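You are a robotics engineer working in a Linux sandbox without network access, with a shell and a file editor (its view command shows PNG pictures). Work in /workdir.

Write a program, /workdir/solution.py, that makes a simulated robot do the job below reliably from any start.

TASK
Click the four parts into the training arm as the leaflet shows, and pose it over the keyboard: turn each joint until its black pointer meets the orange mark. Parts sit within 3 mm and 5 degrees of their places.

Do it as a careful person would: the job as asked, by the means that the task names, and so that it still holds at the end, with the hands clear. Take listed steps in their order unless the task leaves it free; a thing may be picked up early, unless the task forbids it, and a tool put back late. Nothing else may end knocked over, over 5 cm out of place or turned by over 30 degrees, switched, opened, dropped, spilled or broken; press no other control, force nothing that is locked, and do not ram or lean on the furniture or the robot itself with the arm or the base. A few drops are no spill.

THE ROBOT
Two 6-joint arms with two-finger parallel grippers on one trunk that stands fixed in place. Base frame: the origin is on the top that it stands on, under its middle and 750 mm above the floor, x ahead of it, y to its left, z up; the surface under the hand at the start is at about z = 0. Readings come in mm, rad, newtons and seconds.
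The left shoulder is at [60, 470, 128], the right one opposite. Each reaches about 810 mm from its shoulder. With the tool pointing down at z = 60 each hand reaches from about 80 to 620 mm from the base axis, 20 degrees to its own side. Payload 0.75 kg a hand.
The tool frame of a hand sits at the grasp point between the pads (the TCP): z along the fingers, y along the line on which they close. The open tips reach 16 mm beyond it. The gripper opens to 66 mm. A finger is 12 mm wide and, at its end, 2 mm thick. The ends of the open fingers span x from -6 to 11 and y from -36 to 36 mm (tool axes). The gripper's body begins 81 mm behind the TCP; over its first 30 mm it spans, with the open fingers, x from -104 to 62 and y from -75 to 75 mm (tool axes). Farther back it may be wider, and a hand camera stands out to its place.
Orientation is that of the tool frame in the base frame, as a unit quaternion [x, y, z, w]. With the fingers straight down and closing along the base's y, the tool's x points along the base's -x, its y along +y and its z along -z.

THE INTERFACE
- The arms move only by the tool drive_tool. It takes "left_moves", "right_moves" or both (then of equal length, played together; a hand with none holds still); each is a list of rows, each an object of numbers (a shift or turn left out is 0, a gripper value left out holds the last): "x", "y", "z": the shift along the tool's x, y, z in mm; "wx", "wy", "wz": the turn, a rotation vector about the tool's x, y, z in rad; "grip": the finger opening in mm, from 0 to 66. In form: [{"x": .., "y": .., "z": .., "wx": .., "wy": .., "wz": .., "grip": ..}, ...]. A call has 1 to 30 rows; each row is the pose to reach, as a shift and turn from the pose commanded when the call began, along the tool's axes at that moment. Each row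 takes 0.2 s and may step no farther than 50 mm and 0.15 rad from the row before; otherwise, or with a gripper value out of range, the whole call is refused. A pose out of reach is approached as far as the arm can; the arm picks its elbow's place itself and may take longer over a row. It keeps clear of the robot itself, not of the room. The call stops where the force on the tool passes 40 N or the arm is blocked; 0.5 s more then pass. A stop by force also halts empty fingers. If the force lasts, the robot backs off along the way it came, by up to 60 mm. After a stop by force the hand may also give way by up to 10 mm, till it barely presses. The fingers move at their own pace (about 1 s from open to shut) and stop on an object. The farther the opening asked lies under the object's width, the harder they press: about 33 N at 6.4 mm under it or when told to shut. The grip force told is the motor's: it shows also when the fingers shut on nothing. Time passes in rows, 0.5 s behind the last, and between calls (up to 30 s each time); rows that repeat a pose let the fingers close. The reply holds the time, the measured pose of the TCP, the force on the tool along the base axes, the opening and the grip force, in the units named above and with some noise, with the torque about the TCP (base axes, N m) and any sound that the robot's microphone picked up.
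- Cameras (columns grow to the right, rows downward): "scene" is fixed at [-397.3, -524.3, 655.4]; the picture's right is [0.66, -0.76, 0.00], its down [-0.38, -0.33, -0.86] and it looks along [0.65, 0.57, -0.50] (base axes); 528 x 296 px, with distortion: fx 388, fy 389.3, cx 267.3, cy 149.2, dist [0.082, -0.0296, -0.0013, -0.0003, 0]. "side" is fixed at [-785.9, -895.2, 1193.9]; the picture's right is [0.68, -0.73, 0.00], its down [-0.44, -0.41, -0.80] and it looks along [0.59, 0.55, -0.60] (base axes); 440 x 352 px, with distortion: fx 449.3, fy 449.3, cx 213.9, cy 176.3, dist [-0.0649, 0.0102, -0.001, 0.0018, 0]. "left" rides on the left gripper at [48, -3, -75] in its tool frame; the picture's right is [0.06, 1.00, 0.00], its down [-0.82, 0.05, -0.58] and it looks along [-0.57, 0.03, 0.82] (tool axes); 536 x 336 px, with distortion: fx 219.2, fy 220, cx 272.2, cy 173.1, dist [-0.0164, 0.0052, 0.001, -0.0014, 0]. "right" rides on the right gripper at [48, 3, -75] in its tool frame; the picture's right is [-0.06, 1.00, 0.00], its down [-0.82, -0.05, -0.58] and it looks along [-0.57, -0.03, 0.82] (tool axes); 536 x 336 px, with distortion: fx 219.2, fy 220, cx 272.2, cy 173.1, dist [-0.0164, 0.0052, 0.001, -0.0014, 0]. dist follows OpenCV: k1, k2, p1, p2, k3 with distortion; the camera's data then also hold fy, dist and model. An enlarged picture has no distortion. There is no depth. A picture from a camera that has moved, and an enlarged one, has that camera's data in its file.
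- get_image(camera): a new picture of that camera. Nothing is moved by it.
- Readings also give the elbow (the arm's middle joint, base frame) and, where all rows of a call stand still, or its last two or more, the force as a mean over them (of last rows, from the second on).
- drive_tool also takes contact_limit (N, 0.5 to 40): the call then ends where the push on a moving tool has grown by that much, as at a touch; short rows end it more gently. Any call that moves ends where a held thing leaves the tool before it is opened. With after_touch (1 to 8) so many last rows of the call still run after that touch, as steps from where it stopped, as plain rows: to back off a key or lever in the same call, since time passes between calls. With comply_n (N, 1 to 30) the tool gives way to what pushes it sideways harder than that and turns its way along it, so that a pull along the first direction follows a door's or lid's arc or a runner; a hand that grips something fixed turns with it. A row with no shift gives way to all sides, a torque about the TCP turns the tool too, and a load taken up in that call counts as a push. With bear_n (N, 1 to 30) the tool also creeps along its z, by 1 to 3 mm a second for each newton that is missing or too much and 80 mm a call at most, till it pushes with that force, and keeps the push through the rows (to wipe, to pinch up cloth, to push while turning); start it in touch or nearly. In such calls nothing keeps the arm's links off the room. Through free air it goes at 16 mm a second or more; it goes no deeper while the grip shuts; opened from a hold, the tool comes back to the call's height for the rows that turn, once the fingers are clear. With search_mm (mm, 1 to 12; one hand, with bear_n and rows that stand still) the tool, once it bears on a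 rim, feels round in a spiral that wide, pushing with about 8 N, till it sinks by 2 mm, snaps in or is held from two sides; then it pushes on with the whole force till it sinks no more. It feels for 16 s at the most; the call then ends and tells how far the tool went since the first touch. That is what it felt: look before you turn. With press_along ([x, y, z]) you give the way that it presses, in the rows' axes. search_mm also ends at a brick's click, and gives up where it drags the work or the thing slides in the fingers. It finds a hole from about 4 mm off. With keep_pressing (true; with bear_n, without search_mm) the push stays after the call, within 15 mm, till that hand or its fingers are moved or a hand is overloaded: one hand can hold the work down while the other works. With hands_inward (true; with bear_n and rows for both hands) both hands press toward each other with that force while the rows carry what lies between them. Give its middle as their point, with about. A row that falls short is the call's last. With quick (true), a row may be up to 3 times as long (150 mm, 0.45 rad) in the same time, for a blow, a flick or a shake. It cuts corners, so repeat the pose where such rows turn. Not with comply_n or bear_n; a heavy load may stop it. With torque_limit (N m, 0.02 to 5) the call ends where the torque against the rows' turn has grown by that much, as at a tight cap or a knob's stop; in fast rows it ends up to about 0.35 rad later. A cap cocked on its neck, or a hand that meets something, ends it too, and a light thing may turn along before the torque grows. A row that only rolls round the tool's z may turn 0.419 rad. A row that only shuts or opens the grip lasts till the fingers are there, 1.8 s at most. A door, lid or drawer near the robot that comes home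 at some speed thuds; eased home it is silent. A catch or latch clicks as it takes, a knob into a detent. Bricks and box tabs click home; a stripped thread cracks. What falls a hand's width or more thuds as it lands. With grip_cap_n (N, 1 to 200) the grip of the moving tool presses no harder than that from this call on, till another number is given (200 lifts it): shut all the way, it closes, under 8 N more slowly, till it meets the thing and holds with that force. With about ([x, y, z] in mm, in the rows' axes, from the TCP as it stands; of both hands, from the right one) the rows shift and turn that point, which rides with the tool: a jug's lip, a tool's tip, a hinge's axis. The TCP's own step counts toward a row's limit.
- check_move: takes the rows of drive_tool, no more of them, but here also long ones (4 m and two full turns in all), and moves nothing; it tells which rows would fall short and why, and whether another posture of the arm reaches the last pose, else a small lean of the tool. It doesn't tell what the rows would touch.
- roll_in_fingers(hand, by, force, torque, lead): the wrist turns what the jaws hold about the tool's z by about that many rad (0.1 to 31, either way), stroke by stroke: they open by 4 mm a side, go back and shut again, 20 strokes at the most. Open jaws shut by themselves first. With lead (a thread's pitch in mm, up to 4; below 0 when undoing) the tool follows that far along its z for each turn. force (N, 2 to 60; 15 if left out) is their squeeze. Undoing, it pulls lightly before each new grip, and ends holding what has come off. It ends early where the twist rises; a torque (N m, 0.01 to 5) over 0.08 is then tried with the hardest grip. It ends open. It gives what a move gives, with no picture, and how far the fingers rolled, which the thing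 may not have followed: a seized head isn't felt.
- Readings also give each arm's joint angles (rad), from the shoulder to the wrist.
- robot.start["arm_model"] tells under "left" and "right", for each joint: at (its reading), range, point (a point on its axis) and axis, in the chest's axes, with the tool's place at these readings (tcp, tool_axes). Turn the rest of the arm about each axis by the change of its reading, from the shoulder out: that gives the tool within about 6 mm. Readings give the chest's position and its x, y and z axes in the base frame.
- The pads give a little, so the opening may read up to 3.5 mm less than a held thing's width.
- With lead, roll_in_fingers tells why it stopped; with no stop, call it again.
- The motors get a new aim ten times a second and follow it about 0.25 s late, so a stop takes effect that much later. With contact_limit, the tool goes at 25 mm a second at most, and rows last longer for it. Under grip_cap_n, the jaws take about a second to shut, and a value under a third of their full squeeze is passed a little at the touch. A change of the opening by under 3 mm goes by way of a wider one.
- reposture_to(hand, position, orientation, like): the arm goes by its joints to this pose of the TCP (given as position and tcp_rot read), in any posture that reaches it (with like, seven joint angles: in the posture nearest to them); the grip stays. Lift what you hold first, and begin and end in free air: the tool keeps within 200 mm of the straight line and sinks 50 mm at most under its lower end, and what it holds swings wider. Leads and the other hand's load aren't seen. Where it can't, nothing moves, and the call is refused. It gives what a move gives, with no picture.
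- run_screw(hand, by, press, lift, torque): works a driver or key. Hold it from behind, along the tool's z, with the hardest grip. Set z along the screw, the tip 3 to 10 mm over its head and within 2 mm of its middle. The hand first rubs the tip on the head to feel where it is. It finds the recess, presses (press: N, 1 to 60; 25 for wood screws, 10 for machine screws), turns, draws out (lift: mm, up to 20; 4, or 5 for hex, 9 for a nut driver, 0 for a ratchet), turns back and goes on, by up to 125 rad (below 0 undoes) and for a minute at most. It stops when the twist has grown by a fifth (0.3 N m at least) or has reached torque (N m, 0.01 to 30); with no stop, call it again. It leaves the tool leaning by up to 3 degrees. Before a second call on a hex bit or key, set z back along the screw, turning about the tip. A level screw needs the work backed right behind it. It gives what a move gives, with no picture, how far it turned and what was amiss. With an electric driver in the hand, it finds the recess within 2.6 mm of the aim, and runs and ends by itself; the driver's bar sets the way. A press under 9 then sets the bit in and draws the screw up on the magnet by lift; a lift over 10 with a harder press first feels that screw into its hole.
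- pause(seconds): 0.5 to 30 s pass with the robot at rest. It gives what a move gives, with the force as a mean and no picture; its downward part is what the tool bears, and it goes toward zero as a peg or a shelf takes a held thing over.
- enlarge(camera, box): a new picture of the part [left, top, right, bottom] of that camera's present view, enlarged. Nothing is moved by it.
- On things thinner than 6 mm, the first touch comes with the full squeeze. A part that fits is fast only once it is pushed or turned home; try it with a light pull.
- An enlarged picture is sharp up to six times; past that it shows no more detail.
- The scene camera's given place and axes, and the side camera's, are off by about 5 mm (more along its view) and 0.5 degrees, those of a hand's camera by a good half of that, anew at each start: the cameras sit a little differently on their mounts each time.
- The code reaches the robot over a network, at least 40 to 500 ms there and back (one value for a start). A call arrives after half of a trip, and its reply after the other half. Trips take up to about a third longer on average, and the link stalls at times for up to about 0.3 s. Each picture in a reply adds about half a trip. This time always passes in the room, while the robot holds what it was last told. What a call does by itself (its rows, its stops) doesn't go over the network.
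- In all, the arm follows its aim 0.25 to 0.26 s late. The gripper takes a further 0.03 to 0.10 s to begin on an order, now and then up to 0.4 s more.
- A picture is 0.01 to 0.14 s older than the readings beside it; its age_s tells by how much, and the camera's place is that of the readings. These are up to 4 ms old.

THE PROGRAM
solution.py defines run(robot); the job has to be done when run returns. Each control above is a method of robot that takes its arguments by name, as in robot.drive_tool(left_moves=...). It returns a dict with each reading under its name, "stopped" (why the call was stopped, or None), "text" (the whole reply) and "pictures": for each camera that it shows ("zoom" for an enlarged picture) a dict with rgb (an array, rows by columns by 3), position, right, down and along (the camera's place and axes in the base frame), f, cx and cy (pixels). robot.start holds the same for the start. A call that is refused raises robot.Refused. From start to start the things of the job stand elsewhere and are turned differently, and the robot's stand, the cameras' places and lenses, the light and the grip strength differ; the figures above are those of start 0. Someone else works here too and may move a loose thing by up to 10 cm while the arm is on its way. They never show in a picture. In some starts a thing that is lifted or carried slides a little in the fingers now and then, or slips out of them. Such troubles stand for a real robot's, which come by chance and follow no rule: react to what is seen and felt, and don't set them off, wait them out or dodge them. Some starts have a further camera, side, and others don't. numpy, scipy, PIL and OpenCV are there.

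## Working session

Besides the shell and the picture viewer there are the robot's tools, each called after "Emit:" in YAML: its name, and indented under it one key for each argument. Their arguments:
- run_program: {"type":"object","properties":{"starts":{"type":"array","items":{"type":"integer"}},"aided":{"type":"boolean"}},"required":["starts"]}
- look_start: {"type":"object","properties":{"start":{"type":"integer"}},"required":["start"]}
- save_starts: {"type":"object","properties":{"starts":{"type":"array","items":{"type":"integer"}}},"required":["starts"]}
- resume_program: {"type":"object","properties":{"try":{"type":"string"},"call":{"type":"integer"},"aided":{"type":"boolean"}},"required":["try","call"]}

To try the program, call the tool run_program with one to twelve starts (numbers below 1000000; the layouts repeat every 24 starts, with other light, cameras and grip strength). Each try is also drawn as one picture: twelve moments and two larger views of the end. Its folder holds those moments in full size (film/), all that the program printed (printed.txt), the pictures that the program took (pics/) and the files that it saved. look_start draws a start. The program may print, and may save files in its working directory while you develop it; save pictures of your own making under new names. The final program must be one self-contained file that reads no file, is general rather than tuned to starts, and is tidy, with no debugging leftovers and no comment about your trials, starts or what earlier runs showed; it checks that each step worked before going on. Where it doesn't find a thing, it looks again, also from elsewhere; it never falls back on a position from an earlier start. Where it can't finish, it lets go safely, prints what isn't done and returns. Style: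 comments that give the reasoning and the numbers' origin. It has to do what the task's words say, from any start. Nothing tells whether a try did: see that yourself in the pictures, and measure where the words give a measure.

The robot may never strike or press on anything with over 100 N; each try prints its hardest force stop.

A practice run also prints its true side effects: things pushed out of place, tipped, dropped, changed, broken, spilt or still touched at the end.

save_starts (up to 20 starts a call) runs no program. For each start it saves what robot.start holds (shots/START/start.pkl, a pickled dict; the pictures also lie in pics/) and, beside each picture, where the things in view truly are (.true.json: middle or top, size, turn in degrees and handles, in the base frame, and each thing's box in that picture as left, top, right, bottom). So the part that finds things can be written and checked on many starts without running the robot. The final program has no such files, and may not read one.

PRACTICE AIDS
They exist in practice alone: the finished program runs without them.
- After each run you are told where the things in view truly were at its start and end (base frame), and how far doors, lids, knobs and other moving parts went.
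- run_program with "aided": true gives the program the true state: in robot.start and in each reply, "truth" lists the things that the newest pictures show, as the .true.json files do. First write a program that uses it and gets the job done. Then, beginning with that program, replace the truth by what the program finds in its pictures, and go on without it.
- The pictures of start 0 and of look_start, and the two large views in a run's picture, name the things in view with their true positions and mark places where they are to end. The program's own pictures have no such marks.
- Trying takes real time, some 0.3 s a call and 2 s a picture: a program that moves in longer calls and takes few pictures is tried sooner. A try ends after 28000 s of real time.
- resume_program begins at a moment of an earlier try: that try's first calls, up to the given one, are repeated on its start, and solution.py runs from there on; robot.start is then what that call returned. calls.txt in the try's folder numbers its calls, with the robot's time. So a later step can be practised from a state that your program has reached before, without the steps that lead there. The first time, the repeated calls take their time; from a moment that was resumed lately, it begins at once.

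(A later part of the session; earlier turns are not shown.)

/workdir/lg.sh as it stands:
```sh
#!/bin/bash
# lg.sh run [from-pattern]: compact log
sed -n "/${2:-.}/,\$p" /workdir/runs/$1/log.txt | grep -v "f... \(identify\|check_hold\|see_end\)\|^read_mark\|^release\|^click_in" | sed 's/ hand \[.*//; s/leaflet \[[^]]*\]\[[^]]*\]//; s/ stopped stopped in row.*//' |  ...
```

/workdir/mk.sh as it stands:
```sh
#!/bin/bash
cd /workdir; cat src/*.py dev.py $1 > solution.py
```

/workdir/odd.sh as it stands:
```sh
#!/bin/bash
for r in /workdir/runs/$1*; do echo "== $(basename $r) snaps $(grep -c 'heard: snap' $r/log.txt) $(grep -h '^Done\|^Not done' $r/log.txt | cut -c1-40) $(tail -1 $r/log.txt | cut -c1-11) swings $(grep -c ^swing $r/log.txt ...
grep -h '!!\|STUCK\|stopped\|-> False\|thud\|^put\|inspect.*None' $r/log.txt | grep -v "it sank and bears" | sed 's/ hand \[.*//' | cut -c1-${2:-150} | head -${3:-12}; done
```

```bash
cd /workdir; ./lg.sh 047_start10 . 170 | grep -v "f... fit_angles"
```

```text
   ** t512.0 heard: click
   ** t513.3 heard: click
see_arm() c249-254 t535 -> None [ 45.4  60.  -45.2 -14.1] | shoulder [59.9] elbow [-45.3] wrist [-14.8] turret [45.4]  arm [170.0, 210.0, 13.0][-90.0, 0]
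swing(.., [ 45.   60.2 -45.3 -14.1]) c230-254 t535 -> None
get_at(signal) c230-254 t535 -> None
covered(signal) c254-254 t535 -> False
   ** t551.2 heard: click, click
see_arm() c271-276 t570 -> None [ 14.6  60.2 -44.9 -14.3] | shoulder [60.0] elbow [-45.0] wrist [-14.9] turret [14.6]  arm [170.0, 210.0, 13.0][-90.0, 0]
swing(.., [ 15.   60.  -45.  -14.1]) c254-276 t570 -> None
plan(signal, False) c276-276 t570 -> (936, None)
  f003 pick 0.74 [-0.46, 0.16, 0.02, 0.07, -0.02, 0.02] [5]
check_hold() c296-297 t602 -> None [ 2.6 -0.1 25.9] y-89.8 t178.9
pick(signal, 936) c276-297 t602 -> True
check_hold() c301-302 t607 -> None [ 2.4 -0.1 25.9] y-89.9 t178.5
   miss [-0.54, -0.06, -1.71]
drop_in(signal, [0. 0. 0.] y90.0 t0.0) c297-332 t645 -> None
  f014 inspect 0.86 [-0.22, -0.13, 0.28, -0.15, -0.79, 0.01] [14, 15]
inspect(signal) c332-338 t657 -> 0.27
   ** t681.9 heard: snap
press_home(signal, 0.27) c338-352 t684 -> None
  f017 inspect 0.88 [-0.2, 0.03, -0.03, -0.94, -0.11, -0.05] [17, 18]
inspect(signal) c352-357 t697 -> -0.03
persist(., signal) c254-357 t697 -> None
see_arm() c357-362 t706 -> None [ 14.8  60.3 -44.8 -14.6] | shoulder [60.3] elbow [-44.9] wrist [-14.9] turret [14.7]  arm [170.0, 210.0, 13.0][-90.0, 0]
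see_arm() c381-387 t752 -> None [ 15.1  60.8 -45.7  -9.7] | shoulder [60.1] elbow [-44.9] wrist [-10.1] turret [14.9]  arm [170.0, 210.0, 13.0][-90.0, 0]
swing(.., [ 15.  60. -45.  -9.]) c362-387 t752 -> None
   ** t773.6 heard: click
see_arm() c404-409 t795 -> None [ 15.   60.2 -46.2 -13.7] | shoulder [59.6] elbow [-45.2] wrist [-15.2] turret [15.0]  arm [170.0, 210.0, 13.0][-90.0, 0]
swing(.., [ 15.  60. -45. -15.]) c387-409 t795 -> None
covered(stylus) c409-409 t795 -> False
plan(stylus, False) c409-409 t795 -> (649, None)
  f021 pick 1.00 [-0.07, 0.02, -0.1, -0.02, 0.02, -0.03] [25]
check_hold() c420-421 t817 -> None [ 3.3 -0.  77.1] y59.9 t179.4
pick(stylus, 649) c409-421 t817 -> True
check_hold() c425-426 t824 -> None [ 3.2 -0.1 77.3] y59.9 t179.4
   miss [0.56, 0.26, -51.89]
drop_in(stylus, [0. 0. 0.] y-60.0 t0.0) c421-456 t867 -> None
  f035 inspect 0.88 [-0.34, -0.11, 2.07, 0.41, -0.35, 0.09] [37, 38]
inspect(stylus) c456-462 t881 -> 2.07
   ** t900.8 heard: snap
press_home(stylus, 2.07) c462-474 t903 -> None
  f038 inspect 0.88 [-0.36, -0.15, 0.74, 0.5, -0.5, 0.12] [40, 41]
inspect(stylus) c474-480 t918 -> 0.74
persist(., stylus) c409-480 t918 -> None
see_arm() c480-485 t928 -> None [ 15.1  60.6 -44.7 -14.9] | shoulder [60.3] elbow [-44.9] wrist [-14.9] turret [15.0]  arm [170.0, 210.0, 13.0][-90.0, 0]
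see_arm() c503-509 t975 -> None [ 14.9  60.1 -45.8 -18.9] | shoulder [59.6] elbow [-45.3] wrist [-19.7] turret [14.9]  arm [170.0, 210.0, 13.0][-90.0, 0]
swing(.., [ 15.  60. -45. -21.]) c485-509 t975 -> None
   ** t1000.1 heard: click
see_arm() c527-532 t1018 -> None [ 14.9  60.2 -45.5 -14.4] | shoulder [59.8] elbow [-45.0] wrist [-15.3] turret [14.9]  arm [170.0, 210.0, 13.0][-90.0, 0]
swing(.., [ 15.  60. -45. -15.]) c509-532 t1018 -> None
   ** t1041.9 heard: click
   !! c549 short 32 mm 1.2 deg; q0 [-0.5, 0.13, 1.69, -0.01, 1.33, -0.82] goal [-0.49, 0.1, 1.54, -0.01, 1.51, -0.82] now [-0.57, 0.1, 1.58, -0.01, 1.48, -0.89] 
see_arm() c549-554 t1051 -> None [ 14.9  60.5 -43.4 -14.5] | shoulder [60.6] elbow [-43.9] wrist [-14.5] turret [14.7]  arm [170.0, 210.0, 13.0][-90.0, 0]
swing(.., [ 19.   56.  -41.  -14.4]) c532-554 t1051 -> None
   ** t1071.5 heard: click
see_arm() c568-573 t1082 -> None [ 14.8  61.1 -44.2 -14.5] | shoulder [61.2] elbow [-44.6] wrist [-14.4] turret [14.7]  arm [170.0, 210.0, 13.0][-90.0, 0]
swing(.., [ 19.   56.  -41.  -14.5]) c554-573 t1082 -> None
   ** t1105.5 heard: click
   !! c588 short 27 mm 1.1 deg; q0 [-0.5, 0.12, 1.68, 0.0, 1.33, -0.82] goal [-0.5, 0.1, 1.53, 0.0, 1.51, -0.82] now [-0.56, 0.11, 1.55, 0.0, 1.5, -0.88] 
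see_arm() c588-593 t1114 -> None [ 14.9  60.5 -44.2 -14.2] | shoulder [60.6] elbow [-44.4] wrist [-14.2] turret [14.8]  arm [170.0, 210.0, 13.0][-90.0, 0]
swing(.., [ 19.   56.  -41.  -14.5]) c573-593 t1114 -> None
   !! c611 short 25 mm 1.1 deg; q0 [-0.49, 0.13, 1.69, -0.01, 1.33, -0.82] goal [-0.49, 0.1, 1.54, -0.01, 1.51, -0.82] now [-0.55, 0.1, 1.56, -0.01, 1.5, -0.87] 
see_arm() c611-616 t1150 -> None [ 19.6  60.3 -43.5 -14.1] | shoulder [60.6] elbow [-44.0] wrist [-14.2] turret [19.5]  arm [170.0, 210.0, 13.0][-90.0, 0]
swing(.., [ 19.   56.  -41.  -14.2]) c593-616 t1150 -> None
   ** t1170.4 heard: click
see_arm() c630-635 t1182 -> None [ 14.8  60.2 -43.9 -14.3] | shoulder [60.4] elbow [-44.5] wrist [-14.2] turret [14.8]  arm [170.0, 210.0, 13.0][-90.0, 0]
swing(.., [ 19.   56.  -41.  -14.1]) c616-635 t1182 -> None
   ** t1207.4 heard: click
   !! c652 short 24 mm 3.4 deg; q0 [-0.5, 0.12, 1.68, 0.0, 1.33, -0.82] goal [-0.5, 0.1, 1.53, 0.0, 1.51, -0.82] now [-0.54, 0.11, 1.54, -0.02, 1.52, -0.82] 
see_arm() c652-657 t1217 -> None [ 14.6  60.2 -43.4 -14.4] | shoulder [60.6] elbow [-44.5] wrist [-14.2] turret [14.7]  arm [170.0, 210.0, 13.0][-90.0, 0]
swing(.., [ 19.   56.  -41.  -14.3]) c635-657 t1217 -> None
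STUCK the wrist doesn't come to its mark
  f049 inspect 0.79 [-0.09, 0.19, -0.31, -0.86, -0.63, -0.01] [60, 61]
inspect(signal) c657-661 t1224 -> -0.30
  f051 inspect 0.88 [-0.24, -0.04, 0.76, 0.11, 0.08, 0.02] [62, 63]
inspect(stylus) c661-666 t1235 -> 0.75
real 550 s pack [120.0, 246.0, 32.0][-91.0, 1] receiver [119.0, 168.0, 39.0][-91.0, 0] lamp [465.0, 281.0, 144.0][-166.0, 2] stylus [492.0, 288.0, 121.0][-66.0, 2] should
```

```bash
cd /workdir; ./mk.sh
```

```text
(no output)
```

Emit:
run_program:
  starts: [12,37,15,18,19,22,23,1015]
  aided: true

```text
start 12: the program ran to its end; ended at 1312 s after 531 calls; force stops 0; side effects: none; picture: runs/048_start12/film.png
truly, at the start (base frame, mm): battery pack middle [112.0, -49.0, 18.0], turned -81.0 degrees; radio receiver middle [388.0, 10.0, 25.0], turned 36.0 degrees; signal lamp middle [371.0, 241.0, 16.0], turned -49.0 degrees; stylus middle [330.0, 55.0, 63.0], turned 0.0 degrees; usb stick middle [372.0, -192.0, 154.0], turned -177.0 degrees; left mouse button middle [322.0, -44.0, 23.0], slid to -0.0 (shut 0.0, open 1.0); computer power button middle [387.0, -197.0, 317.0], slid to -0.0 (shut 0.0, open 1.0); eject button middle [388.0, -222.0, 255.0], slid to -0.0 (shut 0.0, open 1.0); scroll wheel middle [325.0, -59.0, 22.0], turned to -0.0 degrees (shut 0.0, open 360.0); right mouse button middle [318.0, -73.0, 23.0], slid to -0.0 (shut 0.0, open 1.0); training arm elbow middle [192.0, 274.0, 166.0], turned to 45.0 degrees (shut -75.0, open 45.0); training arm shoulder middle [192.0, 210.0, 196.0], turned to 0.0 degrees (shut -30.0, open 75.0); disc tray middle [451.0, -214.0, 262.0], slid to 0.0 (shut 0.0, open 130.0); mouse middle [295.0, -55.0, 18.0], turned -98.0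 degrees; training arm wrist middle [192.0, 348.0, 145.0], turned to -45.0 degrees (shut -75.0, open 75.0); keypad point key middle [469.0, 21.0, 20.0], slid to -0.0 (shut 0.0, open 4.0)
truly, at the end (base frame, mm): battery pack middle [120.0, 246.0, 32.0], turned 90.0 degrees; radio receiver middle [120.0, 168.0, 39.0], turned -90.0 degrees; signal lamp middle [465.0, 283.0, 144.0], turned 15.0 degrees; stylus middle [492.0, 290.0, 121.0], turned -174.0 degrees; training arm elbow middle [385.0, 262.0, 138.0], turned to -44.5 degrees (shut -75.0, open 45.0); training arm shoulder middle [273.0, 232.0, 147.0], turned to 60.7 degrees (shut -30.0, open 75.0); training arm wrist middle [464.0, 283.0, 128.0], turned to -14.8 degrees (shut -75.0, open 75.0); training arm leaflet middle [265.0, -285.0, 115.0], turned -90.0 degrees; eject button middle [388.0, -222.0, 255.0], slid to -0.0 (shut 0.0, open 1.0); computer power button middle [387.0, -197.0, 317.0], slid to -0.0 (shut 0.0, open 1.0); right alt key middle [464.0, 223.0, 20.0], slid to -0.0 (shut 0.0, open 4.0); right system key middle [465.0, 199.0, 20.0], slid to -0.0 (shut 0.0, open 4.0); comma key middle [483.0, 235.0, 22.0], slid to -0.0 (shut 0.0, open 4.0); menu key middle [465.0, 175.0, 20.0], slid to -0.0 (shut 0.0, open 4.0); training arm turret middle [192.0, 210.0, 68.0], turned to 15.0 degrees (shut -45.0, open 135.0); period key middle [483.0, 216.0, 22.0], slid to -0.0 (shut 0.0, open 4.0)
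truly, parts that move: left mouse button slides from 0 (shut) to 1 (open) mm: -0 at the start, -0 to -0 on the way, -0 at the end; computer power button slides from 0 (shut) to 1 (open) mm: -0 at the start, -0 to -0 on the way, -0 at the end; eject button slides from 0 (shut) to 1 (open) mm: -0 at the start, -0 to -0 on the way, -0 at the end; scroll wheel turns from 0 (shut) to 360 (open) degrees: -0 at the start, -0 to -0 on the way, -0 at the end; right mouse button slides from 0 (shut) to 1 (open) mm: -0 at the start, -0 to -0 on the way, -0 at the end; training arm elbow turns from -75 (shut) to 45 (open) degrees: 45 at the start, -45 to 45 on the way, -44.5 at the end; training arm shoulder turns from -30 (shut) to 75 (open) degrees: 0 at the start, 0 to 60.7 on the way, 60.7 at the end; disc tray slides from 0 (shut) to 130 (open) mm: 0 at the start, 0 to 0 on the way, 0 at the end

start 37: the simulator could not run this start; take another

start 15: the program ran to its end; ended at 959 s after 476 calls; force stops 0; side effects: none; picture: runs/048_start15/film.png
truly, at the start (base frame, mm): battery pack middle [113.0, -106.0, 18.0], turned -2.0 degrees; radio receiver middle [205.0, 52.0, 25.0], turned 166.0 degrees; signal lamp middle [373.0, 150.0, 16.0], turned 106.0 degrees; stylus middle [344.0, -1.0, 63.0], turned -1.0 degrees; usb stick middle [372.0, -242.0, 154.0], turned -177.0 degrees; training arm elbow middle [192.0, 224.0, 166.0], turned to 45.0 degrees (shut -75.0, open 45.0); training arm shoulder middle [192.0, 160.0, 196.0], turned to 0.0 degrees (shut -30.0, open 75.0); left mouse button middle [322.0, -94.0, 23.0], slid to -0.0 (shut 0.0, open 1.0); scroll wheel middle [325.0, -109.0, 22.0], turned to -0.0 degrees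 (shut 0.0, open 360.0); right mouse button middle [318.0, -123.0, 23.0], slid to -0.0 (shut 0.0, open 1.0); training arm wrist middle [192.0, 298.0, 145.0], turned to -45.0 degrees (shut -75.0, open 75.0); disc tray middle [451.0, -264.0, 262.0], slid to 0.0 (shut 0.0, open 130.0); mouse middle [295.0, -105.0, 18.0], turned -98.0 degrees; keypad point key middle [469.0, -29.0, 20.0], slid to -0.0 (shut 0.0, open 4.0); keypad enter key middle [479.0, -48.0, 21.0], slid to -0.0 (shut 0.0, open 4.0); arm kit rack middle [244.0, 1.0, 40.0], turned -1.0 degrees
truly, at the end (base frame, mm): battery pack middle [120.0, 196.0, 32.0], turned 90.0 degrees; radio receiver middle [120.0, 118.0, 39.0], turned 90.0 degrees; signal lamp middle [465.0, 234.0, 145.0], turned 105.0 degrees; stylus middle [492.0, 241.0, 122.0], turned 25.0 degrees; training arm elbow middle [385.0, 212.0, 139.0], turned to -44.6 degrees (shut -75.0, open 45.0); training arm shoulder middle [273.0, 182.0, 147.0], turned to 60.6 degrees (shut -30.0, open 75.0); training arm wrist middle [464.0, 233.0, 129.0], turned to -14.9 degrees (shut -75.0, open 75.0); training arm leaflet middle [265.0, -335.0, 115.0], turned -90.0 degrees; usb stick middle [372.0, -242.0, 154.0], turned -177.0 degrees; training arm turret middle [192.0, 160.0, 68.0], turned to 15.1 degrees (shut -45.0, open 135.0); left alt key middle [461.0, 306.0, 20.0], slid to -0.0 (shut 0.0, open 4.0); left system key middle [460.0, 330.0, 20.0], slid to -0.0 (shut 0.0, open 4.0); disc tray middle [451.0, -264.0, 262.0], slid to 0.0 (shut 0.0, open 130.0); space key middle [462.0, 240.0, 20.0], slid to -0.0 (shut 0.0, open 4.0); left control key middle [460.0, 356.0, 20.0], slid to -0.0 (shut 0.0, open 4.0); fan lead middle [328.0, 438.0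, 19.0]
truly, parts that move: training arm elbow turns from -75 (shut) to 45 (open) degrees: 45 at the start, -44.8 to 45 on the way, -44.6 at the end; training arm shoulder turns from -30 (shut) to 75 (open) degrees: 0 at the start, -0.1 to 60.6 on the way, 60.6 at the end; left mouse button slides from 0 (shut) to 1 (open) mm: -0 at the start, -0 to -0 on the way, -0 at the end; scroll wheel turns from 0 (shut) to 360 (open) degrees: -0 at the start, -0 to -0 on the way, -0 at the end; right mouse button slides from 0 (shut) to 1 (open) mm: -0 at the start, -0 to -0 on the way, -0 at the end; training arm wrist turns from -75 (shut) to 75 (open) degrees: -45 at the start, -45.2 to -14.9 on the way, -14.9 at the end; disc tray slides from 0 (shut) to 130 (open) mm: 0 at the start, 0 to 0 on the way, 0 at the end; keypad point key slides from 0 (shut) to 4 (open) mm: -0 at the start, -0 to -0 on the way, -0 at the end

start 18: the program ran to its end; ended at 907 s after 434 calls; force stops 0; side effects: none; picture: runs/048_start18/film.png
truly, at the start (base frame, mm): battery pack middle [193.0, -55.0, 18.0], turned -13.0 degrees; radio receiver middle [304.0, 138.0, 25.0], turned -110.0 degrees; signal lamp middle [375.0, 115.0, 16.0], turned -177.0 degrees; stylus middle [296.0, 51.0, 63.0], turned 2.0 degrees; training arm shoulder middle [192.0, 210.0, 196.0], turned to 0.0 degrees (shut -30.0, open 75.0); left mouse button middle [322.0, -44.0, 23.0], slid to -0.0 (shut 0.0, open 1.0); scroll wheel middle [325.0, -59.0, 22.0], turned to -0.0 degrees (shut 0.0, open 360.0); right mouse button middle [318.0, -73.0, 23.0], slid to -0.0 (shut 0.0, open 1.0); mouse middle [295.0, -55.0, 18.0], turned -98.0 degrees; training arm elbow middle [192.0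, 274.0, 166.0], turned to 45.0 degrees (shut -75.0, open 45.0); arm kit rack middle [196.0, 46.0, 40.0], turned 2.0 degrees; training arm wrist middle [192.0, 348.0, 145.0], turned to -45.0 degrees (shut -75.0, open 75.0); eject button middle [388.0, -222.0, 255.0], slid to -0.0 (shut 0.0, open 1.0); disc tray middle [451.0, -214.0, 262.0], slid to 0.0 (shut 0.0, open 130.0); keypad point key middle [469.0, 21.0, 20.0], slid to -0.0 (shut 0.0, open 4.0); keypad zero key middle [468.0, 49.0, 20.0], slid to -0.0 (shut 0.0, open 4.0)
truly, at the end (base frame, mm): battery pack middle [120.0, 246.0, 32.0], turned 90.0 degrees; radio receiver middle [120.0, 168.0, 39.0], turned 89.0 degrees; signal lamp middle [465.0, 283.0, 145.0], turned 15.0 degrees; stylus middle [492.0, 290.0, 122.0], turned -156.0 degrees; training arm wrist middle [464.0, 283.0, 130.0], turned to -14.9 degrees (shut -75.0, open 75.0); training arm elbow middle [385.0, 262.0, 139.0], turned to -44.5 degrees (shut -75.0, open 45.0); training arm shoulder middle [273.0, 232.0, 147.0], turned to 60.5 degrees (shut -30.0, open 75.0); training arm leaflet middle [265.0, -285.0, 115.0], turned -90.0 degrees; left alt key middle [461.0, 356.0, 20.0], slid to -0.0 (shut 0.0, open 4.0); letter x key middle [480.0, 350.0, 22.0], slid to -0.0 (shut 0.0, open 4.0); letter c key middle [481.0, 331.0, 22.0], slid to -0.0 (shut 0.0, open 4.0); letter z key middle [480.0, 369.0, 22.0], slid to -0.0 (shut 0.0, open 4.0); left system key middle [460.0, 380.0, 20.0], slid to -0.0 (shut 0.0, open 4.0); letter d key middle [499.0, 340.0, 23.0], slid to -0.0 (shut 0.0, open 4.0); letter s key middle [499.0, 360.0, 23.0], slid to -0.0 (shut 0.0, open 4.0); letter v key middle [481.0, 311.0, 22.0], slid to -0.0 (shut 0.0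, open 4.0)
truly, parts that move: training arm shoulder turns from -30 (shut) to 75 (open) degrees: 0 at the start, 0 to 60.5 on the way, 60.5 at the end; left mouse button slides from 0 (shut) to 1 (open) mm: -0 at the start, -0 to -0 on the way, -0 at the end; scroll wheel turns from 0 (shut) to 360 (open) degrees: -0 at the start, -0 to -0 on the way, -0 at the end; right mouse button slides from 0 (shut) to 1 (open) mm: -0 at the start, -0 to -0 on the way, -0 at the end; training arm elbow turns from -75 (shut) to 45 (open) degrees: 45 at the start, -44.9 to 45 on the way, -44.5 at the end; training arm wrist turns from -75 (shut) to 75 (open) degrees: -45 at the start, -45.3 to -14.9 on the way, -14.9 at the end; eject button slides from 0 (shut) to 1 (open) mm: -0 at the start, -0 to -0 on the way, -0 at the end; disc tray slides from 0 (shut) to 130 (open) mm: 0 at the start, 0 to 0 on the way, 0 at the end

start 19: the program ran to its end; ended at 882 s after 426 calls; force stops 0; side effects: none; picture: runs/048_start19/film.png
truly, at the start (base frame, mm): battery pack middle [99.0, -36.0, 18.0], turned -34.0 degrees; radio receiver middle [295.0, 136.0, 25.0], turned 123.0 degrees; signal lamp middle [340.0, 147.0, 16.0], turned 169.0 degrees; stylus middle [315.0, 57.0, 63.0], turned -1.0 degrees; left mouse button middle [322.0, -44.0, 23.0], slid to -0.0 (shut 0.0, open 1.0); scroll wheel middle [325.0, -59.0, 22.0], turned to -0.0 degrees (shut 0.0, open 360.0); right mouse button middle [318.0, -73.0, 23.0], slid to -0.0 (shut 0.0, open 1.0); usb stick middle [372.0, -192.0, 154.0], turned -177.0 degrees; mouse middle [295.0, -55.0, 18.0], turned -98.0 degrees; training arm wrist middle [192.0, 348.0, 145.0], turned to -45.0 degrees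 (shut -75.0, open 75.0); arm kit rack middle [215.0, 60.0, 40.0], turned -1.0 degrees; fan lead middle [328.0, 488.0, 19.0]; fan lead middle [375.0, 499.0, 15.0]; left control key middle [460.0, 406.0, 20.0], slid to -0.0 (shut 0.0, open 4.0); left system key middle [460.0, 380.0, 20.0], slid to -0.0 (shut 0.0, open 4.0); training arm shoulder middle [192.0, 210.0, 196.0], turned to 0.0 degrees (shut -30.0, open 75.0)
truly, at the end (base frame, mm): battery pack middle [120.0, 246.0, 32.0], turned 91.0 degrees; radio receiver middle [120.0, 168.0, 39.0], turned -90.0 degrees; signal lamp middle [465.0, 284.0, 144.0], turned 105.0 degrees; stylus middle [491.0, 291.0, 121.0], turned 25.0 degrees; training arm wrist middle [464.0, 284.0, 128.0], turned to -14.9 degrees (shut -75.0, open 75.0); training arm elbow middle [385.0, 262.0, 138.0], turned to -44.3 degrees (shut -75.0, open 45.0); training arm shoulder middle [273.0, 232.0, 147.0], turned to 60.7 degrees (shut -30.0, open 75.0); training arm leaflet middle [260.0, -280.0, 115.0], turned -88.0 degrees; left alt key middle [461.0, 356.0, 20.0], slid to -0.0 (shut 0.0, open 4.0); letter x key middle [480.0, 350.0, 22.0], slid to -0.0 (shut 0.0, open 4.0); letter z key middle [480.0, 369.0, 22.0], slid to -0.0 (shut 0.0, open 4.0); left system key middle [460.0, 380.0, 20.0], slid to -0.0 (shut 0.0, open 4.0); letter d key middle [499.0, 340.0, 23.0], slid to -0.0 (shut 0.0, open 4.0); letter s key middle [499.0, 360.0, 23.0], slid to -0.0 (shut 0.0, open 4.0); monitor screen middle [697.0, 251.0, 215.0], turned to 10.4 degrees (shut -5.0, open 22.0); letter a key middle [498.0, 379.0, 23.0], slid to -0.0 (shut 0.0, open 4.0)
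truly, parts that move: left mouse button slides from 0 (shut) to 1 (open) mm: -0 at the start, -0 to -0 on the way, -0 at the end; scroll wheel turns from 0 (shut) to 360 (open) degrees: -0 at the start, -0 to -0 on the way, -0 at the end; right mouse button slides from 0 (shut) to 1 (open) mm: -0 at the start, -0 to -0 on the way, -0 at the end; training arm wrist turns from -75 (shut) to 75 (open) degrees: -45 at the start, -45.4 to -14.9 on the way, -14.9 at the end; left control key slides from 0 (shut) to 4 (open) mm: -0 at the start, -0 to -0 on the way, -0 at the end; left system key slides from 0 (shut) to 4 (open) mm: -0 at the start, -0 to -0 on the way, -0 at the end; training arm shoulder turns from -30 (shut) to 75 (open) degrees: 0 at the start, 0 to 60.7 on the way, 60.7 at the end; disc tray slides from 0 (shut) to 130 (open) mm: 0 at the start, 0 to 0 on the way, 0 at the end

start 22: the program ran to its end; ended at 1046 s after 472 calls; force stops 0; side effects: none; picture: runs/048_start22/film.png
truly, at the start (base frame, mm): battery pack middle [146.0, -7.0, 18.0], turned -103.0 degrees; radio receiver middle [288.0, 229.0, 25.0], turned 5.0 degrees; signal lamp middle [270.0, 60.0, 16.0], turned 17.0 degrees; stylus middle [330.0, 105.0, 63.0], turned 0.0 degrees; training arm wrist middle [191.0, 399.0, 132.0], turned to -37.5 degrees (shut -75.0, open 75.0); training arm elbow middle [192.0, 326.0, 163.0], turned to 45.0 degrees (shut -75.0, open 45.0); training arm shoulder middle [192.0, 264.0, 196.0], turned to 2.5 degrees (shut -30.0, open 75.0); twenty-four volt fan middle [425.0, -430.0, 13.0], turned -71.0 degrees; twenty-four volt fan rotor middle [425.0, -430.0, 11.0], turned to -0.0 degrees (shut 0.0, open 360.0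); twelve volt fan middle [398.0, -560.0, 13.0], turned -94.0 degrees; twelve volt fan rotor middle [398.0, -560.0, 11.0], turned to -0.0 degrees (shut 0.0, open 360.0); fan lead middle [328.0, 538.0, 19.0]; fan lead middle [285.0, 562.0, 20.0]; usb stick middle [330.0, -391.0, 8.0], turned -22.0 degrees; blank disc middle [275.0, -500.0, 10.0], turned -90.0 degrees; fan lead middle [375.0, 549.0, 15.0]
truly, at the end (base frame, mm): battery pack middle [120.0, 296.0, 32.0], turned 90.0 degrees; radio receiver middle [120.0, 218.0, 39.0], turned -90.0 degrees; signal lamp middle [466.0, 332.0, 145.0], turned -167.0 degrees; stylus middle [492.0, 339.0, 122.0], turned -83.0 degrees; training arm wrist middle [464.0, 331.0, 130.0], turned to -14.9 degrees (shut -75.0, open 75.0); training arm elbow middle [385.0, 311.0, 139.0], turned to -44.6 degrees (shut -75.0, open 45.0); training arm shoulder middle [273.0, 281.0, 147.0], turned to 60.6 degrees (shut -30.0, open 75.0); twenty-four volt fan middle [425.0, -430.0, 13.0], turned -71.0 degrees; twenty-four volt fan rotor middle [425.0, -430.0, 11.0], turned to -0.0 degrees (shut 0.0, open 360.0); twelve volt fan middle [398.0, -560.0, 13.0], turned -94.0 degrees; twelve volt fan rotor middle [398.0, -560.0, 11.0], turned to -0.0 degrees (shut 0.0, open 360.0); left alt key middle [461.0, 406.0, 20.0], slid to -0.0 (shut 0.0, open 4.0); letter x key middle [480.0, 400.0, 22.0], slid to -0.0 (shut 0.0, open 4.0); letter c key middle [480.0, 381.0, 22.0], slid to -0.0 (shut 0.0, open 4.0); letter z key middle [480.0, 419.0, 22.0], slid to -0.0 (shut 0.0, open 4.0); left system key middle [460.0, 430.0, 20.0], slid to -0.0 (shut 0.0, open 4.0)
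truly, parts that move: training arm wrist turns from -75 (shut) to 75 (open) degrees: -37.5 at the start, -42.5 to -14.9 on the way, -14.9 at the end; training arm elbow turns from -75 (shut) to 45 (open) degrees: 45 at the start, -44.7 to 45 on the way, -44.6 at the end; training arm shoulder turns from -30 (shut) to 75 (open) degrees: 2.5 at the start, 0.6 to 60.9 on the way, 60.6 at the end; twenty-four volt fan rotor turns from 0 (shut) to 360 (open) degrees: -0 at the start, -0 to -0 on the way, -0 at the end; twelve volt fan rotor turns from 0 (shut) to 360 (open) degrees: -0 at the start, -0 to -0 on the way, -0 at the end; training arm turret turns from -45 (shut) to 135 (open) degrees: 90.3 at the start, 14.3 to 90.4 on the way, 14.9 at the end; left control key slides from 0 (shut) to 4 (open) mm: -0 at the start, -0 to -0 on the way, -0 at the end; top fan rotor turns from 0 (shut) to 360 (open) degrees: -0 at the start, -0 to -0 on the way, -0 at the end

start 23: the program ran to its end; ended at 2642 s after 981 calls; force stops 0; side effects: none; picture: runs/048_start23/film.png
truly, at the start (base frame, mm): battery pack middle [146.0, -7.0, 25.0], turned -2.0 degrees; radio receiver middle [274.0, 111.0, 25.0], turned 95.0 degrees; signal lamp middle [387.0, 116.0, 16.0], turned -177.0 degrees; stylus middle [328.0, -12.0, 63.0], turned -2.0 degrees; training arm wrist middle [192.0, 298.0, 145.0], turned to -45.0 degrees (shut -75.0, open 75.0); training arm elbow middle [192.0, 224.0, 166.0], turned to 45.0 degrees (shut -75.0, open 45.0); left mouse button middle [322.0, -94.0, 23.0], slid to -0.0 (shut 0.0, open 1.0); scroll wheel middle [325.0, -109.0, 22.0], turned to -0.0 degrees (shut 0.0, open 360.0); right mouse button middle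 [318.0, -123.0, 23.0], slid to -0.0 (shut 0.0, open 1.0); training arm shoulder middle [192.0, 160.0, 196.0], turned to 0.0 degrees (shut -30.0, open 75.0); usb stick middle [372.0, -242.0, 154.0], turned -177.0 degrees; mouse middle [295.0, -105.0, 18.0], turned -98.0 degrees; keypad point key middle [469.0, -29.0, 20.0], slid to -0.0 (shut 0.0, open 4.0); keypad zero key middle [468.0, -1.0, 20.0], slid to -0.0 (shut 0.0, open 4.0); keypad enter key middle [479.0, -48.0, 21.0], slid to -0.0 (shut 0.0, open 4.0); right arrow key middle [467.0, 32.0, 20.0], slid to -0.0 (shut 0.0, open 4.0)
truly, at the end (base frame, mm): battery pack middle [119.0, 211.0, 38.0], turned -94.0 degrees; radio receiver middle [115.0, 133.0, 39.0], turned -94.0 degrees; signal lamp middle [387.0, 116.0, 16.0], turned -177.0 degrees; stylus middle [326.0, -15.0, 63.0], turned -4.0 degrees; training arm wrist middle [197.0, 309.0, 145.0], turned to -44.9 degrees (shut -75.0, open 75.0); training arm elbow middle [193.0, 234.0, 166.0], turned to 45.0 degrees (shut -75.0, open 45.0); training arm shoulder middle [189.0, 171.0, 196.0], turned to 0.2 degrees (shut -30.0, open 75.0); fan lead middle [285.0, 462.0, 20.0]; fan lead middle [237.0, 511.0, 13.0]; training arm turret middle [189.0, 171.0, 68.0], turned to 90.0 degrees (shut -45.0, open 135.0); cooling fan middle [323.0, 558.0, 63.0], turned -91.0 degrees; top fan rotor middle [323.0, 558.0, 61.0], turned to -0.0 degrees (shut 0.0, open 360.0); fan lead middle [328.0, 438.0, 19.0]; fan lead middle [296.0, 480.0, 6.0]; fan lead middle [324.0, 456.0, 6.0]; fan lead middle [234.0, 576.0, 13.0]
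truly, parts that move: training arm wrist turns from -75 (shut) to 75 (open) degrees: -45 at the start, -45 to -44.9 on the way, -44.9 at the end; training arm elbow turns from -75 (shut) to 45 (open) degrees: 45 at the start, 45 to 45 on the way, 45 at the end; left mouse button slides from 0 (shut) to 1 (open) mm: -0 at the start, -0 to -0 on the way, -0 at the end; scroll wheel turns from 0 (shut) to 360 (open) degrees: -0 at the start, -0 to -0 on the way, -0 at the end; right mouse button slides from 0 (shut) to 1 (open) mm: -0 at the start, -0 to -0 on the way, -0 at the end; training arm shoulder turns from -30 (shut) to 75 (open) degrees: 0 at the start, 0 to 0.2 on the way, 0.2 at the end; keypad point key slides from 0 (shut) to 4 (open) mm: -0 at the start, -0 to -0 on the way, -0 at the end; keypad zero key slides from 0 (shut) to 4 (open) mm: -0 at the start, -0 to -0 on the way, -0 at the end

start 1015: the program ran to its end; ended at 1177 s after 519 calls; force stops 0; side effects: none; picture: runs/048_start1015/film.png
truly, at the start (base frame, mm): battery pack middle [92.0, 23.0, 18.0], turned -26.0 degrees; radio receiver middle [348.0, 179.0, 25.0], turned -24.0 degrees; signal lamp middle [385.0, 72.0, 16.0], turned -36.0 degrees; stylus middle [330.0, 105.0, 63.0], turned 0.0 degrees; twenty-four volt fan middle [425.0, -430.0, 13.0], turned -71.0 degrees; twenty-four volt fan rotor middle [425.0, -430.0, 11.0], turned to -0.0 degrees (shut 0.0, open 360.0); left control key middle [460.0, 456.0, 20.0], slid to -0.0 (shut 0.0, open 4.0); left system key middle [460.0, 430.0, 20.0], slid to -0.0 (shut 0.0, open 4.0); left alt key middle [461.0, 406.0, 20.0], slid to -0.0 (shut 0.0, open 4.0); left shift key middle [479.0, 450.0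, 22.0], slid to -0.0 (shut 0.0, open 4.0); letter z key middle [480.0, 419.0, 22.0], slid to -0.0 (shut 0.0, open 4.0); letter x key middle [480.0, 400.0, 22.0], slid to -0.0 (shut 0.0, open 4.0); twelve volt fan middle [398.0, -560.0, 13.0], turned -94.0 degrees; caps lock key middle [498.0, 455.0, 23.0], slid to -0.0 (shut 0.0, open 4.0); letter a key middle [498.0, 429.0, 23.0], slid to -0.0 (shut 0.0, open 4.0); twelve volt fan rotor middle [398.0, -560.0, 11.0], turned to -0.0 degrees (shut 0.0, open 360.0)
truly, at the end (base frame, mm): battery pack middle [120.0, 296.0, 32.0], turned 90.0 degrees; radio receiver middle [120.0, 218.0, 39.0], turned 89.0 degrees; signal lamp middle [465.0, 332.0, 145.0], turned -165.0 degrees; stylus middle [492.0, 339.0, 122.0], turned 21.0 degrees; training arm wrist middle [464.0, 332.0, 129.0], turned to -14.8 degrees (shut -75.0, open 75.0); training arm elbow middle [385.0, 311.0, 139.0], turned to -44.5 degrees (shut -75.0, open 45.0); twenty-four volt fan middle [425.0, -430.0, 13.0], turned -71.0 degrees; twenty-four volt fan rotor middle [425.0, -430.0, 11.0], turned to -0.0 degrees (shut 0.0, open 360.0); twelve volt fan middle [398.0, -560.0, 13.0], turned -94.0 degrees; twelve volt fan rotor middle [398.0, -560.0, 11.0], turned to -0.0 degrees (shut 0.0, open 360.0); usb stick middle [330.0, -391.0, 8.0], turned -22.0 degrees; blank disc middle [275.0, -500.0, 10.0], turned -90.0 degrees; training arm shoulder middle [273.0, 281.0, 147.0], turned to 60.6 degrees (shut -30.0, open 75.0); disc holder middle [275.0, -500.0, 10.0], turned -90.0 degrees; twelve volt fan plug middle [517.0, -546.0, 5.0], turned -94.0 degrees; usb stick middle [278.0, -370.0, 8.0], turned -114.0 degrees
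truly, parts that move: twenty-four volt fan rotor turns from 0 (shut) to 360 (open) degrees: -0 at the start, -0 to -0 on the way, -0 at the end; left control key slides from 0 (shut) to 4 (open) mm: -0 at the start, -0 to -0 on the way, -0 at the end; left system key slides from 0 (shut) to 4 (open) mm: -0 at the start, -0 to -0 on the way, -0 at the end; left alt key slides from 0 (shut) to 4 (open) mm: -0 at the start, -0 to -0 on the way, -0 at the end; left shift key slides from 0 (shut) to 4 (open) mm: -0 at the start, -0 to -0 on the way, -0 at the end; letter z key slides from 0 (shut) to 4 (open) mm: -0 at the start, -0 to -0 on the way, -0 at the end; letter x key slides from 0 (shut) to 4 (open) mm: -0 at the start, -0 to -0 on the way, -0 at the end; caps lock key slides from 0 (shut) to 4 (open) mm: -0 at the start, -0 to -0 on the way, -0 at the end
```

```bash
cd /workdir; ./odd.sh 048 150 14 | grep -v "^covered.*False"
```

```text
== 048_start1015 snaps 4 Done. real 949 s  swings 4 surveys 3
identify(stylus, [333. 111.  95.]) c47-53 t152 -> False None | stylus [298.0, 101.0, 63.0][-2.0, 0]
identify(stylus, [90. 27. 20.]) c53-58 t165 -> False None | stylus [298.0, 101.0, 63.0][-2.0, 0]
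identify(stylus, [384. 105.  20.]) c58-64 t183 -> False None | stylus [298.0, 101.0, 63.0][-2.0, 0]
identify(stylus, [111. 141.  95.]) c64-68 t193 -> False None | stylus [298.0, 101.0, 63.0][-2.0, 0]
pick(signal, 937) c283-287 t726 -> False
identify(signal, [387.7  76.   17.2]) c287-292 t739 -> False [387.7  75.7  -0.8] y53.9 t1.0 | lamp [400.0, 147.0, 16.0][-35.0, 0]
== 048_start12 snaps 4 Done. real 1064 s swings 4 surveys 1
   !! c123 short 21 mm 2.1 deg; q0 [-1.37, 0.2, 1.99, 0.02, 1.2, 0.2] goal [-1.37, 0.11, 1.91, 0.02, 1.38, 0.2] now [-1.33, 0.13, 1.92, 0.04, 1.36, 0.
press_in(radio, [0. 0. 0.] y180.0 t0.0) c104-129 t406 STUCK the radio receiver doesn't click in
   !! c144 short 21 mm 2.2 deg; q0 [-0.84, 0.88, 0.88, -0.27, 1.4, -1.41] goal [-0.84, 0.84, 0.76, -0.27, 1.55, -1.45] now [-0.84, 0.86, 0.79, -0.26, 
put([392.5  13.2  -0.9] y36.1 t0.1) c131-144 t438 -> None
   !! c217 short 21 mm 2.1 deg; q0 [-1.31, 0.71, 1.19, -0.38, 1.31, -1.36] goal [-1.31, 0.64, 1.06, -0.36, 1.5, -1.44] now [-1.31, 0.67, 1.09, -0.37, 
put([163.7 -28.6   0. ] y150.0 t0.0) c258-272 t756 -> None
== 048_start15 snaps 4 Done. real 835 s  swings 4 surveys 1
put([339.3 343.6   0. ] y150.0 t0.0) c156-167 t373 -> None
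put([219.3 342.4   0. ] y180.0 t0.0) c297-305 t656 -> None
== 048_start18 snaps 4 Done. real 790 s  swings 4 surveys 2
   !! c129 short 21 mm 2.3 deg; q0 [-1.41, 0.7, 1.22, 0.26, 1.15, -1.27] goal [-1.41, 0.63, 1.11, 0.25, 1.32, -1.23] now [-1.41, 0.66, 1.12, 0.25, 1.3
   ** t336.4 stopped stopped in row 9 (left hand): the held thing left the tool; the commanded pose is now the measured one
put([342.9 388.1   0. ] y120.0 t0.0) c130-131 t336 STUCK the left arm was stopped: stopped in row 9 (left hand): the held thing left the tool; the com
identify(battery, [142.3  49.6  44. ]) c132-137 t348 -> False [138.   47.8 148.6] y158.4 t15.1 | pack [53.0, -48.0, 18.0][-117.0, 0]
== 048_start19 snaps 4 Done. real 727 s  swings 4 surveys 1
== 048_start22 snaps 4 Done. real 855 s  swings 4 surveys 1
   ** t373.3 stopped stopped in row 15 (left hand): the held thing left the tool; the commanded pose is now the measured one
press_in(battery, [0. 0. 0.] y180.0 t0.0) c134-137 t373 STUCK the left arm was stopped: stopped in row 15 (left hand): the held thing left the tool; t
put([157.9  21.7   0. ] y-120.0 t0.0) c269-285 t688 -> None
pick(stylus, 649) c374-377 t868 -> False
== 048_start23 snaps 3 Not done: clicking in the battery pack;  real 2096 s swings 0 surveys 13
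press_in(battery, [0. 0. 0.] y180.0 t0.0) c140-179 t457 STUCK the battery pack doesn't click in
   !! c192 short 35 mm 4.0 deg; q0 [-1.38, 0.83, 0.96, 0.07, 1.66, 0.18] goal [-1.38, 0.79, 0.85, 0.07, 1.81, 0.19] now [-1.39, 0.84, 0.89, 0.07, 1.79
put([160.7  -5.6   5.9] y-0.8 t0.1) c181-192 t485 -> None
identify(battery, [159.9  -4.8  12.7]) c192-197 t499 -> False [160.   -5.5  -5.3] y-1.0 t2.1 | pack [145.0, -9.0, 29.0][-4.0, 50]
identify(battery, [162. -15.  35.]) c215-224 t580 -> False [160.   -5.5  -5.3] y-1.0 t2.1 | pack [145.0, -9.0, 29.0][-4.0, 50]
identify(battery, [120. -36.  20.]) c224-231 t602 -> False [160.   -5.5  -5.3] y-1.0 t2.1 | pack [145.0, -9.0, 29.0][-4.0, 50]
identify(battery, [66. 15. 20.]) c231-237 t620 -> False [160.   -5.5  -5.3] y-1.0 t2.1 | pack [145.0, -9.0, 29.0][-4.0, 50]
identify(battery, [264. 144.  20.]) c237-244 t644 -> False [160.   -5.5  -5.3] y-1.0 t2.1 | pack [145.0, -9.0, 29.0][-4.0, 50]
pick(battery, 93) c270-274 t745 -> False
identify(battery, [158.9  -0.3  29.3]) c274-280 t762 -> False [160.   16.8  23.8] y-3.7 t72.1 | pack [145.0, -9.0, 29.0][-4.0, 50]
identify(battery, [159. -15.  35.]) c297-305 t840 -> False [160.   16.8  23.8] y-3.7 t72.1 | pack [145.0, -9.0, 29.0][-4.0, 50]
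identify(battery, [120. -36.  20.]) c305-312 t864 -> False [160.   16.8  23.8] y-3.7 t72.1 | pack [145.0, -9.0, 29.0][-4.0, 50]
identify(battery, [66. 18. 20.]) c312-318 t883 -> False [160.   16.8  23.8] y-3.7 t72.1 | pack [145.0, -9.0, 29.0][-4.0, 50]
identify(battery, [264. 141.  20.]) c318-325 t904 -> False [160.   16.8  23.8] y-3.7 t72.1 | pack [145.0, -9.0, 29.0][-4.0, 50]
```

```bash
cd /workdir; ./lg.sh 048_start23 . 190 | grep -v "^likely\|slab\|f... survey" | head -60; grep -n "stopped" runs/048_start23/log.txt | cut -c1-260 | head -20
```

```text
  f001 calibrate 0.77 [181.2, 163.53, 0.79] [1, 2, 3, 4]
rough_angles((., ., ., .)) c14-14 t30 -> (90.00, 0.00, 45.00, -45.00) 
  f002 fit_angles 0.70 [89.44, -1.17, 45.61, -44.18] [1, 2, 3, 4]
  f003 calibrate 0.83 [181.7, 163.09, 0.42, 89.82, -0.4, 45.18, -44.39] [1, 2, 3, 4]
change_to(.) c14-16 t43 -> None
  f004 calibrate 0.86 [181.57, 162.55, 0.45, 89.68, -0.33, 44.94, -44.15] [5, 6, 7, 8]
  f005 calibrate 0.83 [182.49, 162.22, 0.68, 89.62, -0.08, 44.83, -44.38] [9, 10, 11, 12]
get_bearings() c2-38 t97 -> None [182.5 162.2   0. ] y0.7 t0.0 [ 89.6  -0.1  44.8 -44.4] marks [ 15.  60. -45. -15.] | wrist [-45.0] elbow [45.0] shoulder [0.0]  turret [90.0] arm [170.0, 16
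survey() c38-53 t138 -> None [241.5  -6.6   0. ] y-0.8 t0.0
identify(stylus, [345.  -6.  95.]) c53-60 t163 -> True [343.3  -7.8  18.7] y38.4 t0.2 | stylus [328.0, -12.0, 63.0][-2.0, 0]
identify(signal, [399. 123.  20.]) c60-69 t190 -> True [399.7 120.7  -1.1] y4.0 t1.2 | lamp [387.0, 116.0, 16.0][-177.0, 0]
identify(radio, [288. 114.  20.]) c69-79 t225 -> True [287.5 114.4  -0.9] y95.5 t0.5 | receiver [274.0, 111.0, 25.0][95.0, 0]
identify(battery, [165.   6.  35.]) c79-86 t252 -> True [160.5  -4.8   6.3] y-1.0 t0.1 | pack [146.0, -7.0, 25.0][-2.0, 0]
plan(radio, False) c86-86 t252 -> (67, None)
  f031 pick 0.75 [0.3, 0.58, -0.05, 0.06, -0.03, -0.07] [31]
check_hold() c108-109 t285 -> None [-3.2  0.1 33.9] y89.6 t164.6
pick(radio, 67) c86-109 t285 -> True
check_hold() c112-113 t297 -> None [-3.2  0.1 33.8] y89.7 t164.6
   ** t309.0 heard: snap
   ** t309.0
press_in(radio, [0. 0. 0.] y180.0 t0.0) c109-122 t312 -> None
  f036 inspect 0.75 [-0.37, -0.26, 0.38, 0.15, -0.01, -0.44] [34, 35]
inspect(radio) c122-128 t327 -> 0.38
persist(., radio) c86-128 t327 -> None
plan(battery, False) c128-128 t327 -> (65, None)
  f037 pick 0.93 [0.14, -0.83, -0.4, 0.04, 0.02, 0.18] [36]
check_hold() c139-140 t349 -> None [-5.4 -0.2 32.5] y90.3 t160.0
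pick(battery, 65) c128-140 t349 -> True
check_hold() c142-143 t357 -> None [-5.6  0.  32.2] y90.2 t159.4
check_hold() c158-159 t396 -> None [-4.   0.3 35.9] y90.2 t159.3
check_hold() c173-174 t431 -> None [-4.3  0.2 35.8] y89.8 t159.3
press_in(battery, [0. 0. 0.] y180.0 t0.0) c140-179 t457 STUCK the battery pack doesn't click in
check_hold() c183-184 t467 -> None [-4.6  0.1 35.8] y90.1 t159.4
   !! c192 short 35 mm 4.0 deg; q0 [-1.38, 0.83, 0.96, 0.07, 1.66, 0.18] goal [-1.38, 0.79, 0.85, 0.07, 1.81, 0.19] now [-1.39, 0.84, 0.89, 0.07, 1.79, 0.19] 
put([160.7  -5.6   5.9] y-0.8 t0.1) c181-192 t485 -> None
free_hand() c179-192 t485 -> None
identify(battery, [159.9  -4.8  12.7]) c192-197 t499 -> False [160.   -5.5  -5.3] y-1.0 t2.1 | pack [145.0, -9.0, 29.0][-4.0, 50]
survey() c197-215 t550 -> None [241.4  -4.2   0. ] y-3.6 t0.0
identify(battery, [162. -15.  35.]) c215-224 t580 -> False [160.   -5.5  -5.3] y-1.0 t2.1 | pack [145.0, -9.0, 29.0][-4.0, 50]
identify(battery, [120. -36.  20.]) c224-231 t602 -> False [160.   -5.5  -5.3] y-1.0 t2.1 | pack [145.0, -9.0, 29.0][-4.0, 50]
identify(battery, [66. 15. 20.]) c231-237 t620 -> False [160.   -5.5  -5.3] y-1.0 t2.1 | pack [145.0, -9.0, 29.0][-4.0, 50]
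identify(battery, [264. 144.  20.]) c237-244 t644 -> False [160.   -5.5  -5.3] y-1.0 t2.1 | pack [145.0, -9.0, 29.0][-4.0, 50]
survey() c244-261 t690 -> None [240.8  -3.3  -0. ] y-3.7 t0.0
identify(battery, [153. -15.  35.]) c261-270 t724 -> True [160.   16.8  23.8] y-3.7 t72.1 | pack [145.0, -9.0, 29.0][-4.0, 50]
plan(battery, False) c270-270 t724 -> (93, [350.3 344.2   0. ] y180.0 t0.0)
  f080 pick 0.25 [0.6, -0.7, -0.0, -0.02, -0.0, -0.02] [68]
pick(battery, 93) c270-274 t745 -> False
identify(battery, [158.9  -0.3  29.3]) c274-280 t762 -> False [160.   16.8  23.8] y-3.7 t72.1 | pack [145.0, -9.0, 29.0][-4.0, 50]
survey() c280-297 t811 -> None [241.2  -4.1   0. ] y-3.5 t0.0
identify(battery, [159. -15.  35.]) c297-305 t840 -> False [160.   16.8  23.8] y-3.7 t72.1 | pack [145.0, -9.0, 29.0][-4.0, 50]
identify(battery, [120. -36.  20.]) c305-312 t864 -> False [160.   16.8  23.8] y-3.7 t72.1 | pack [145.0, -9.0, 29.0][-4.0, 50]
identify(battery, [66. 18. 20.]) c312-318 t883 -> False [160.   16.8  23.8] y-3.7 t72.1 | pack [145.0, -9.0, 29.0][-4.0, 50]
identify(battery, [264. 141.  20.]) c318-325 t904 -> False [160.   16.8  23.8] y-3.7 t72.1 | pack [145.0, -9.0, 29.0][-4.0, 50]
survey() c325-342 t950 -> None [240.8  -3.6  -0. ] y-3.8 t0.0
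identify(battery, [153. -15.  35.]) c342-351 t980 -> True [159.4  13.4  21.2] y-3.7 t62.0 | pack [145.0, -9.0, 29.0][-4.0, 50]
plan(battery, False) c351-351 t980 -> (88, None)
  f113 pick 0.26 [0.29, -1.19, 0.1, -0.17, -0.17, 1.89] [95]
pick(battery, 88) c351-354 t985 -> False
identify(battery, [158.4  -2.5  29.7]) c354-360 t999 -> False [159.4  13.4  21.2] y-3.7 t62.0 | pack [145.0, -9.0, 29.0][-4.0, 50]
survey() c360-378 t1051 -> None [241.5  -4.1   0. ] y-3.6 t0.0
62:   ** t309.0 stopped stopped in row 3 (left hand): it sank and bears again, or is held from two sides; the commanded pose is now the measured one
417:   ** t2271.2 stopped stopped in row 3 (left hand): it sank and bears again, or is held from two sides; the commanded pose is now the measured one
437:   ** t2364.0 stopped stopped in row 3 (left hand): it sank and bears again, or is held from two sides; the commanded pose is now the measured one
```

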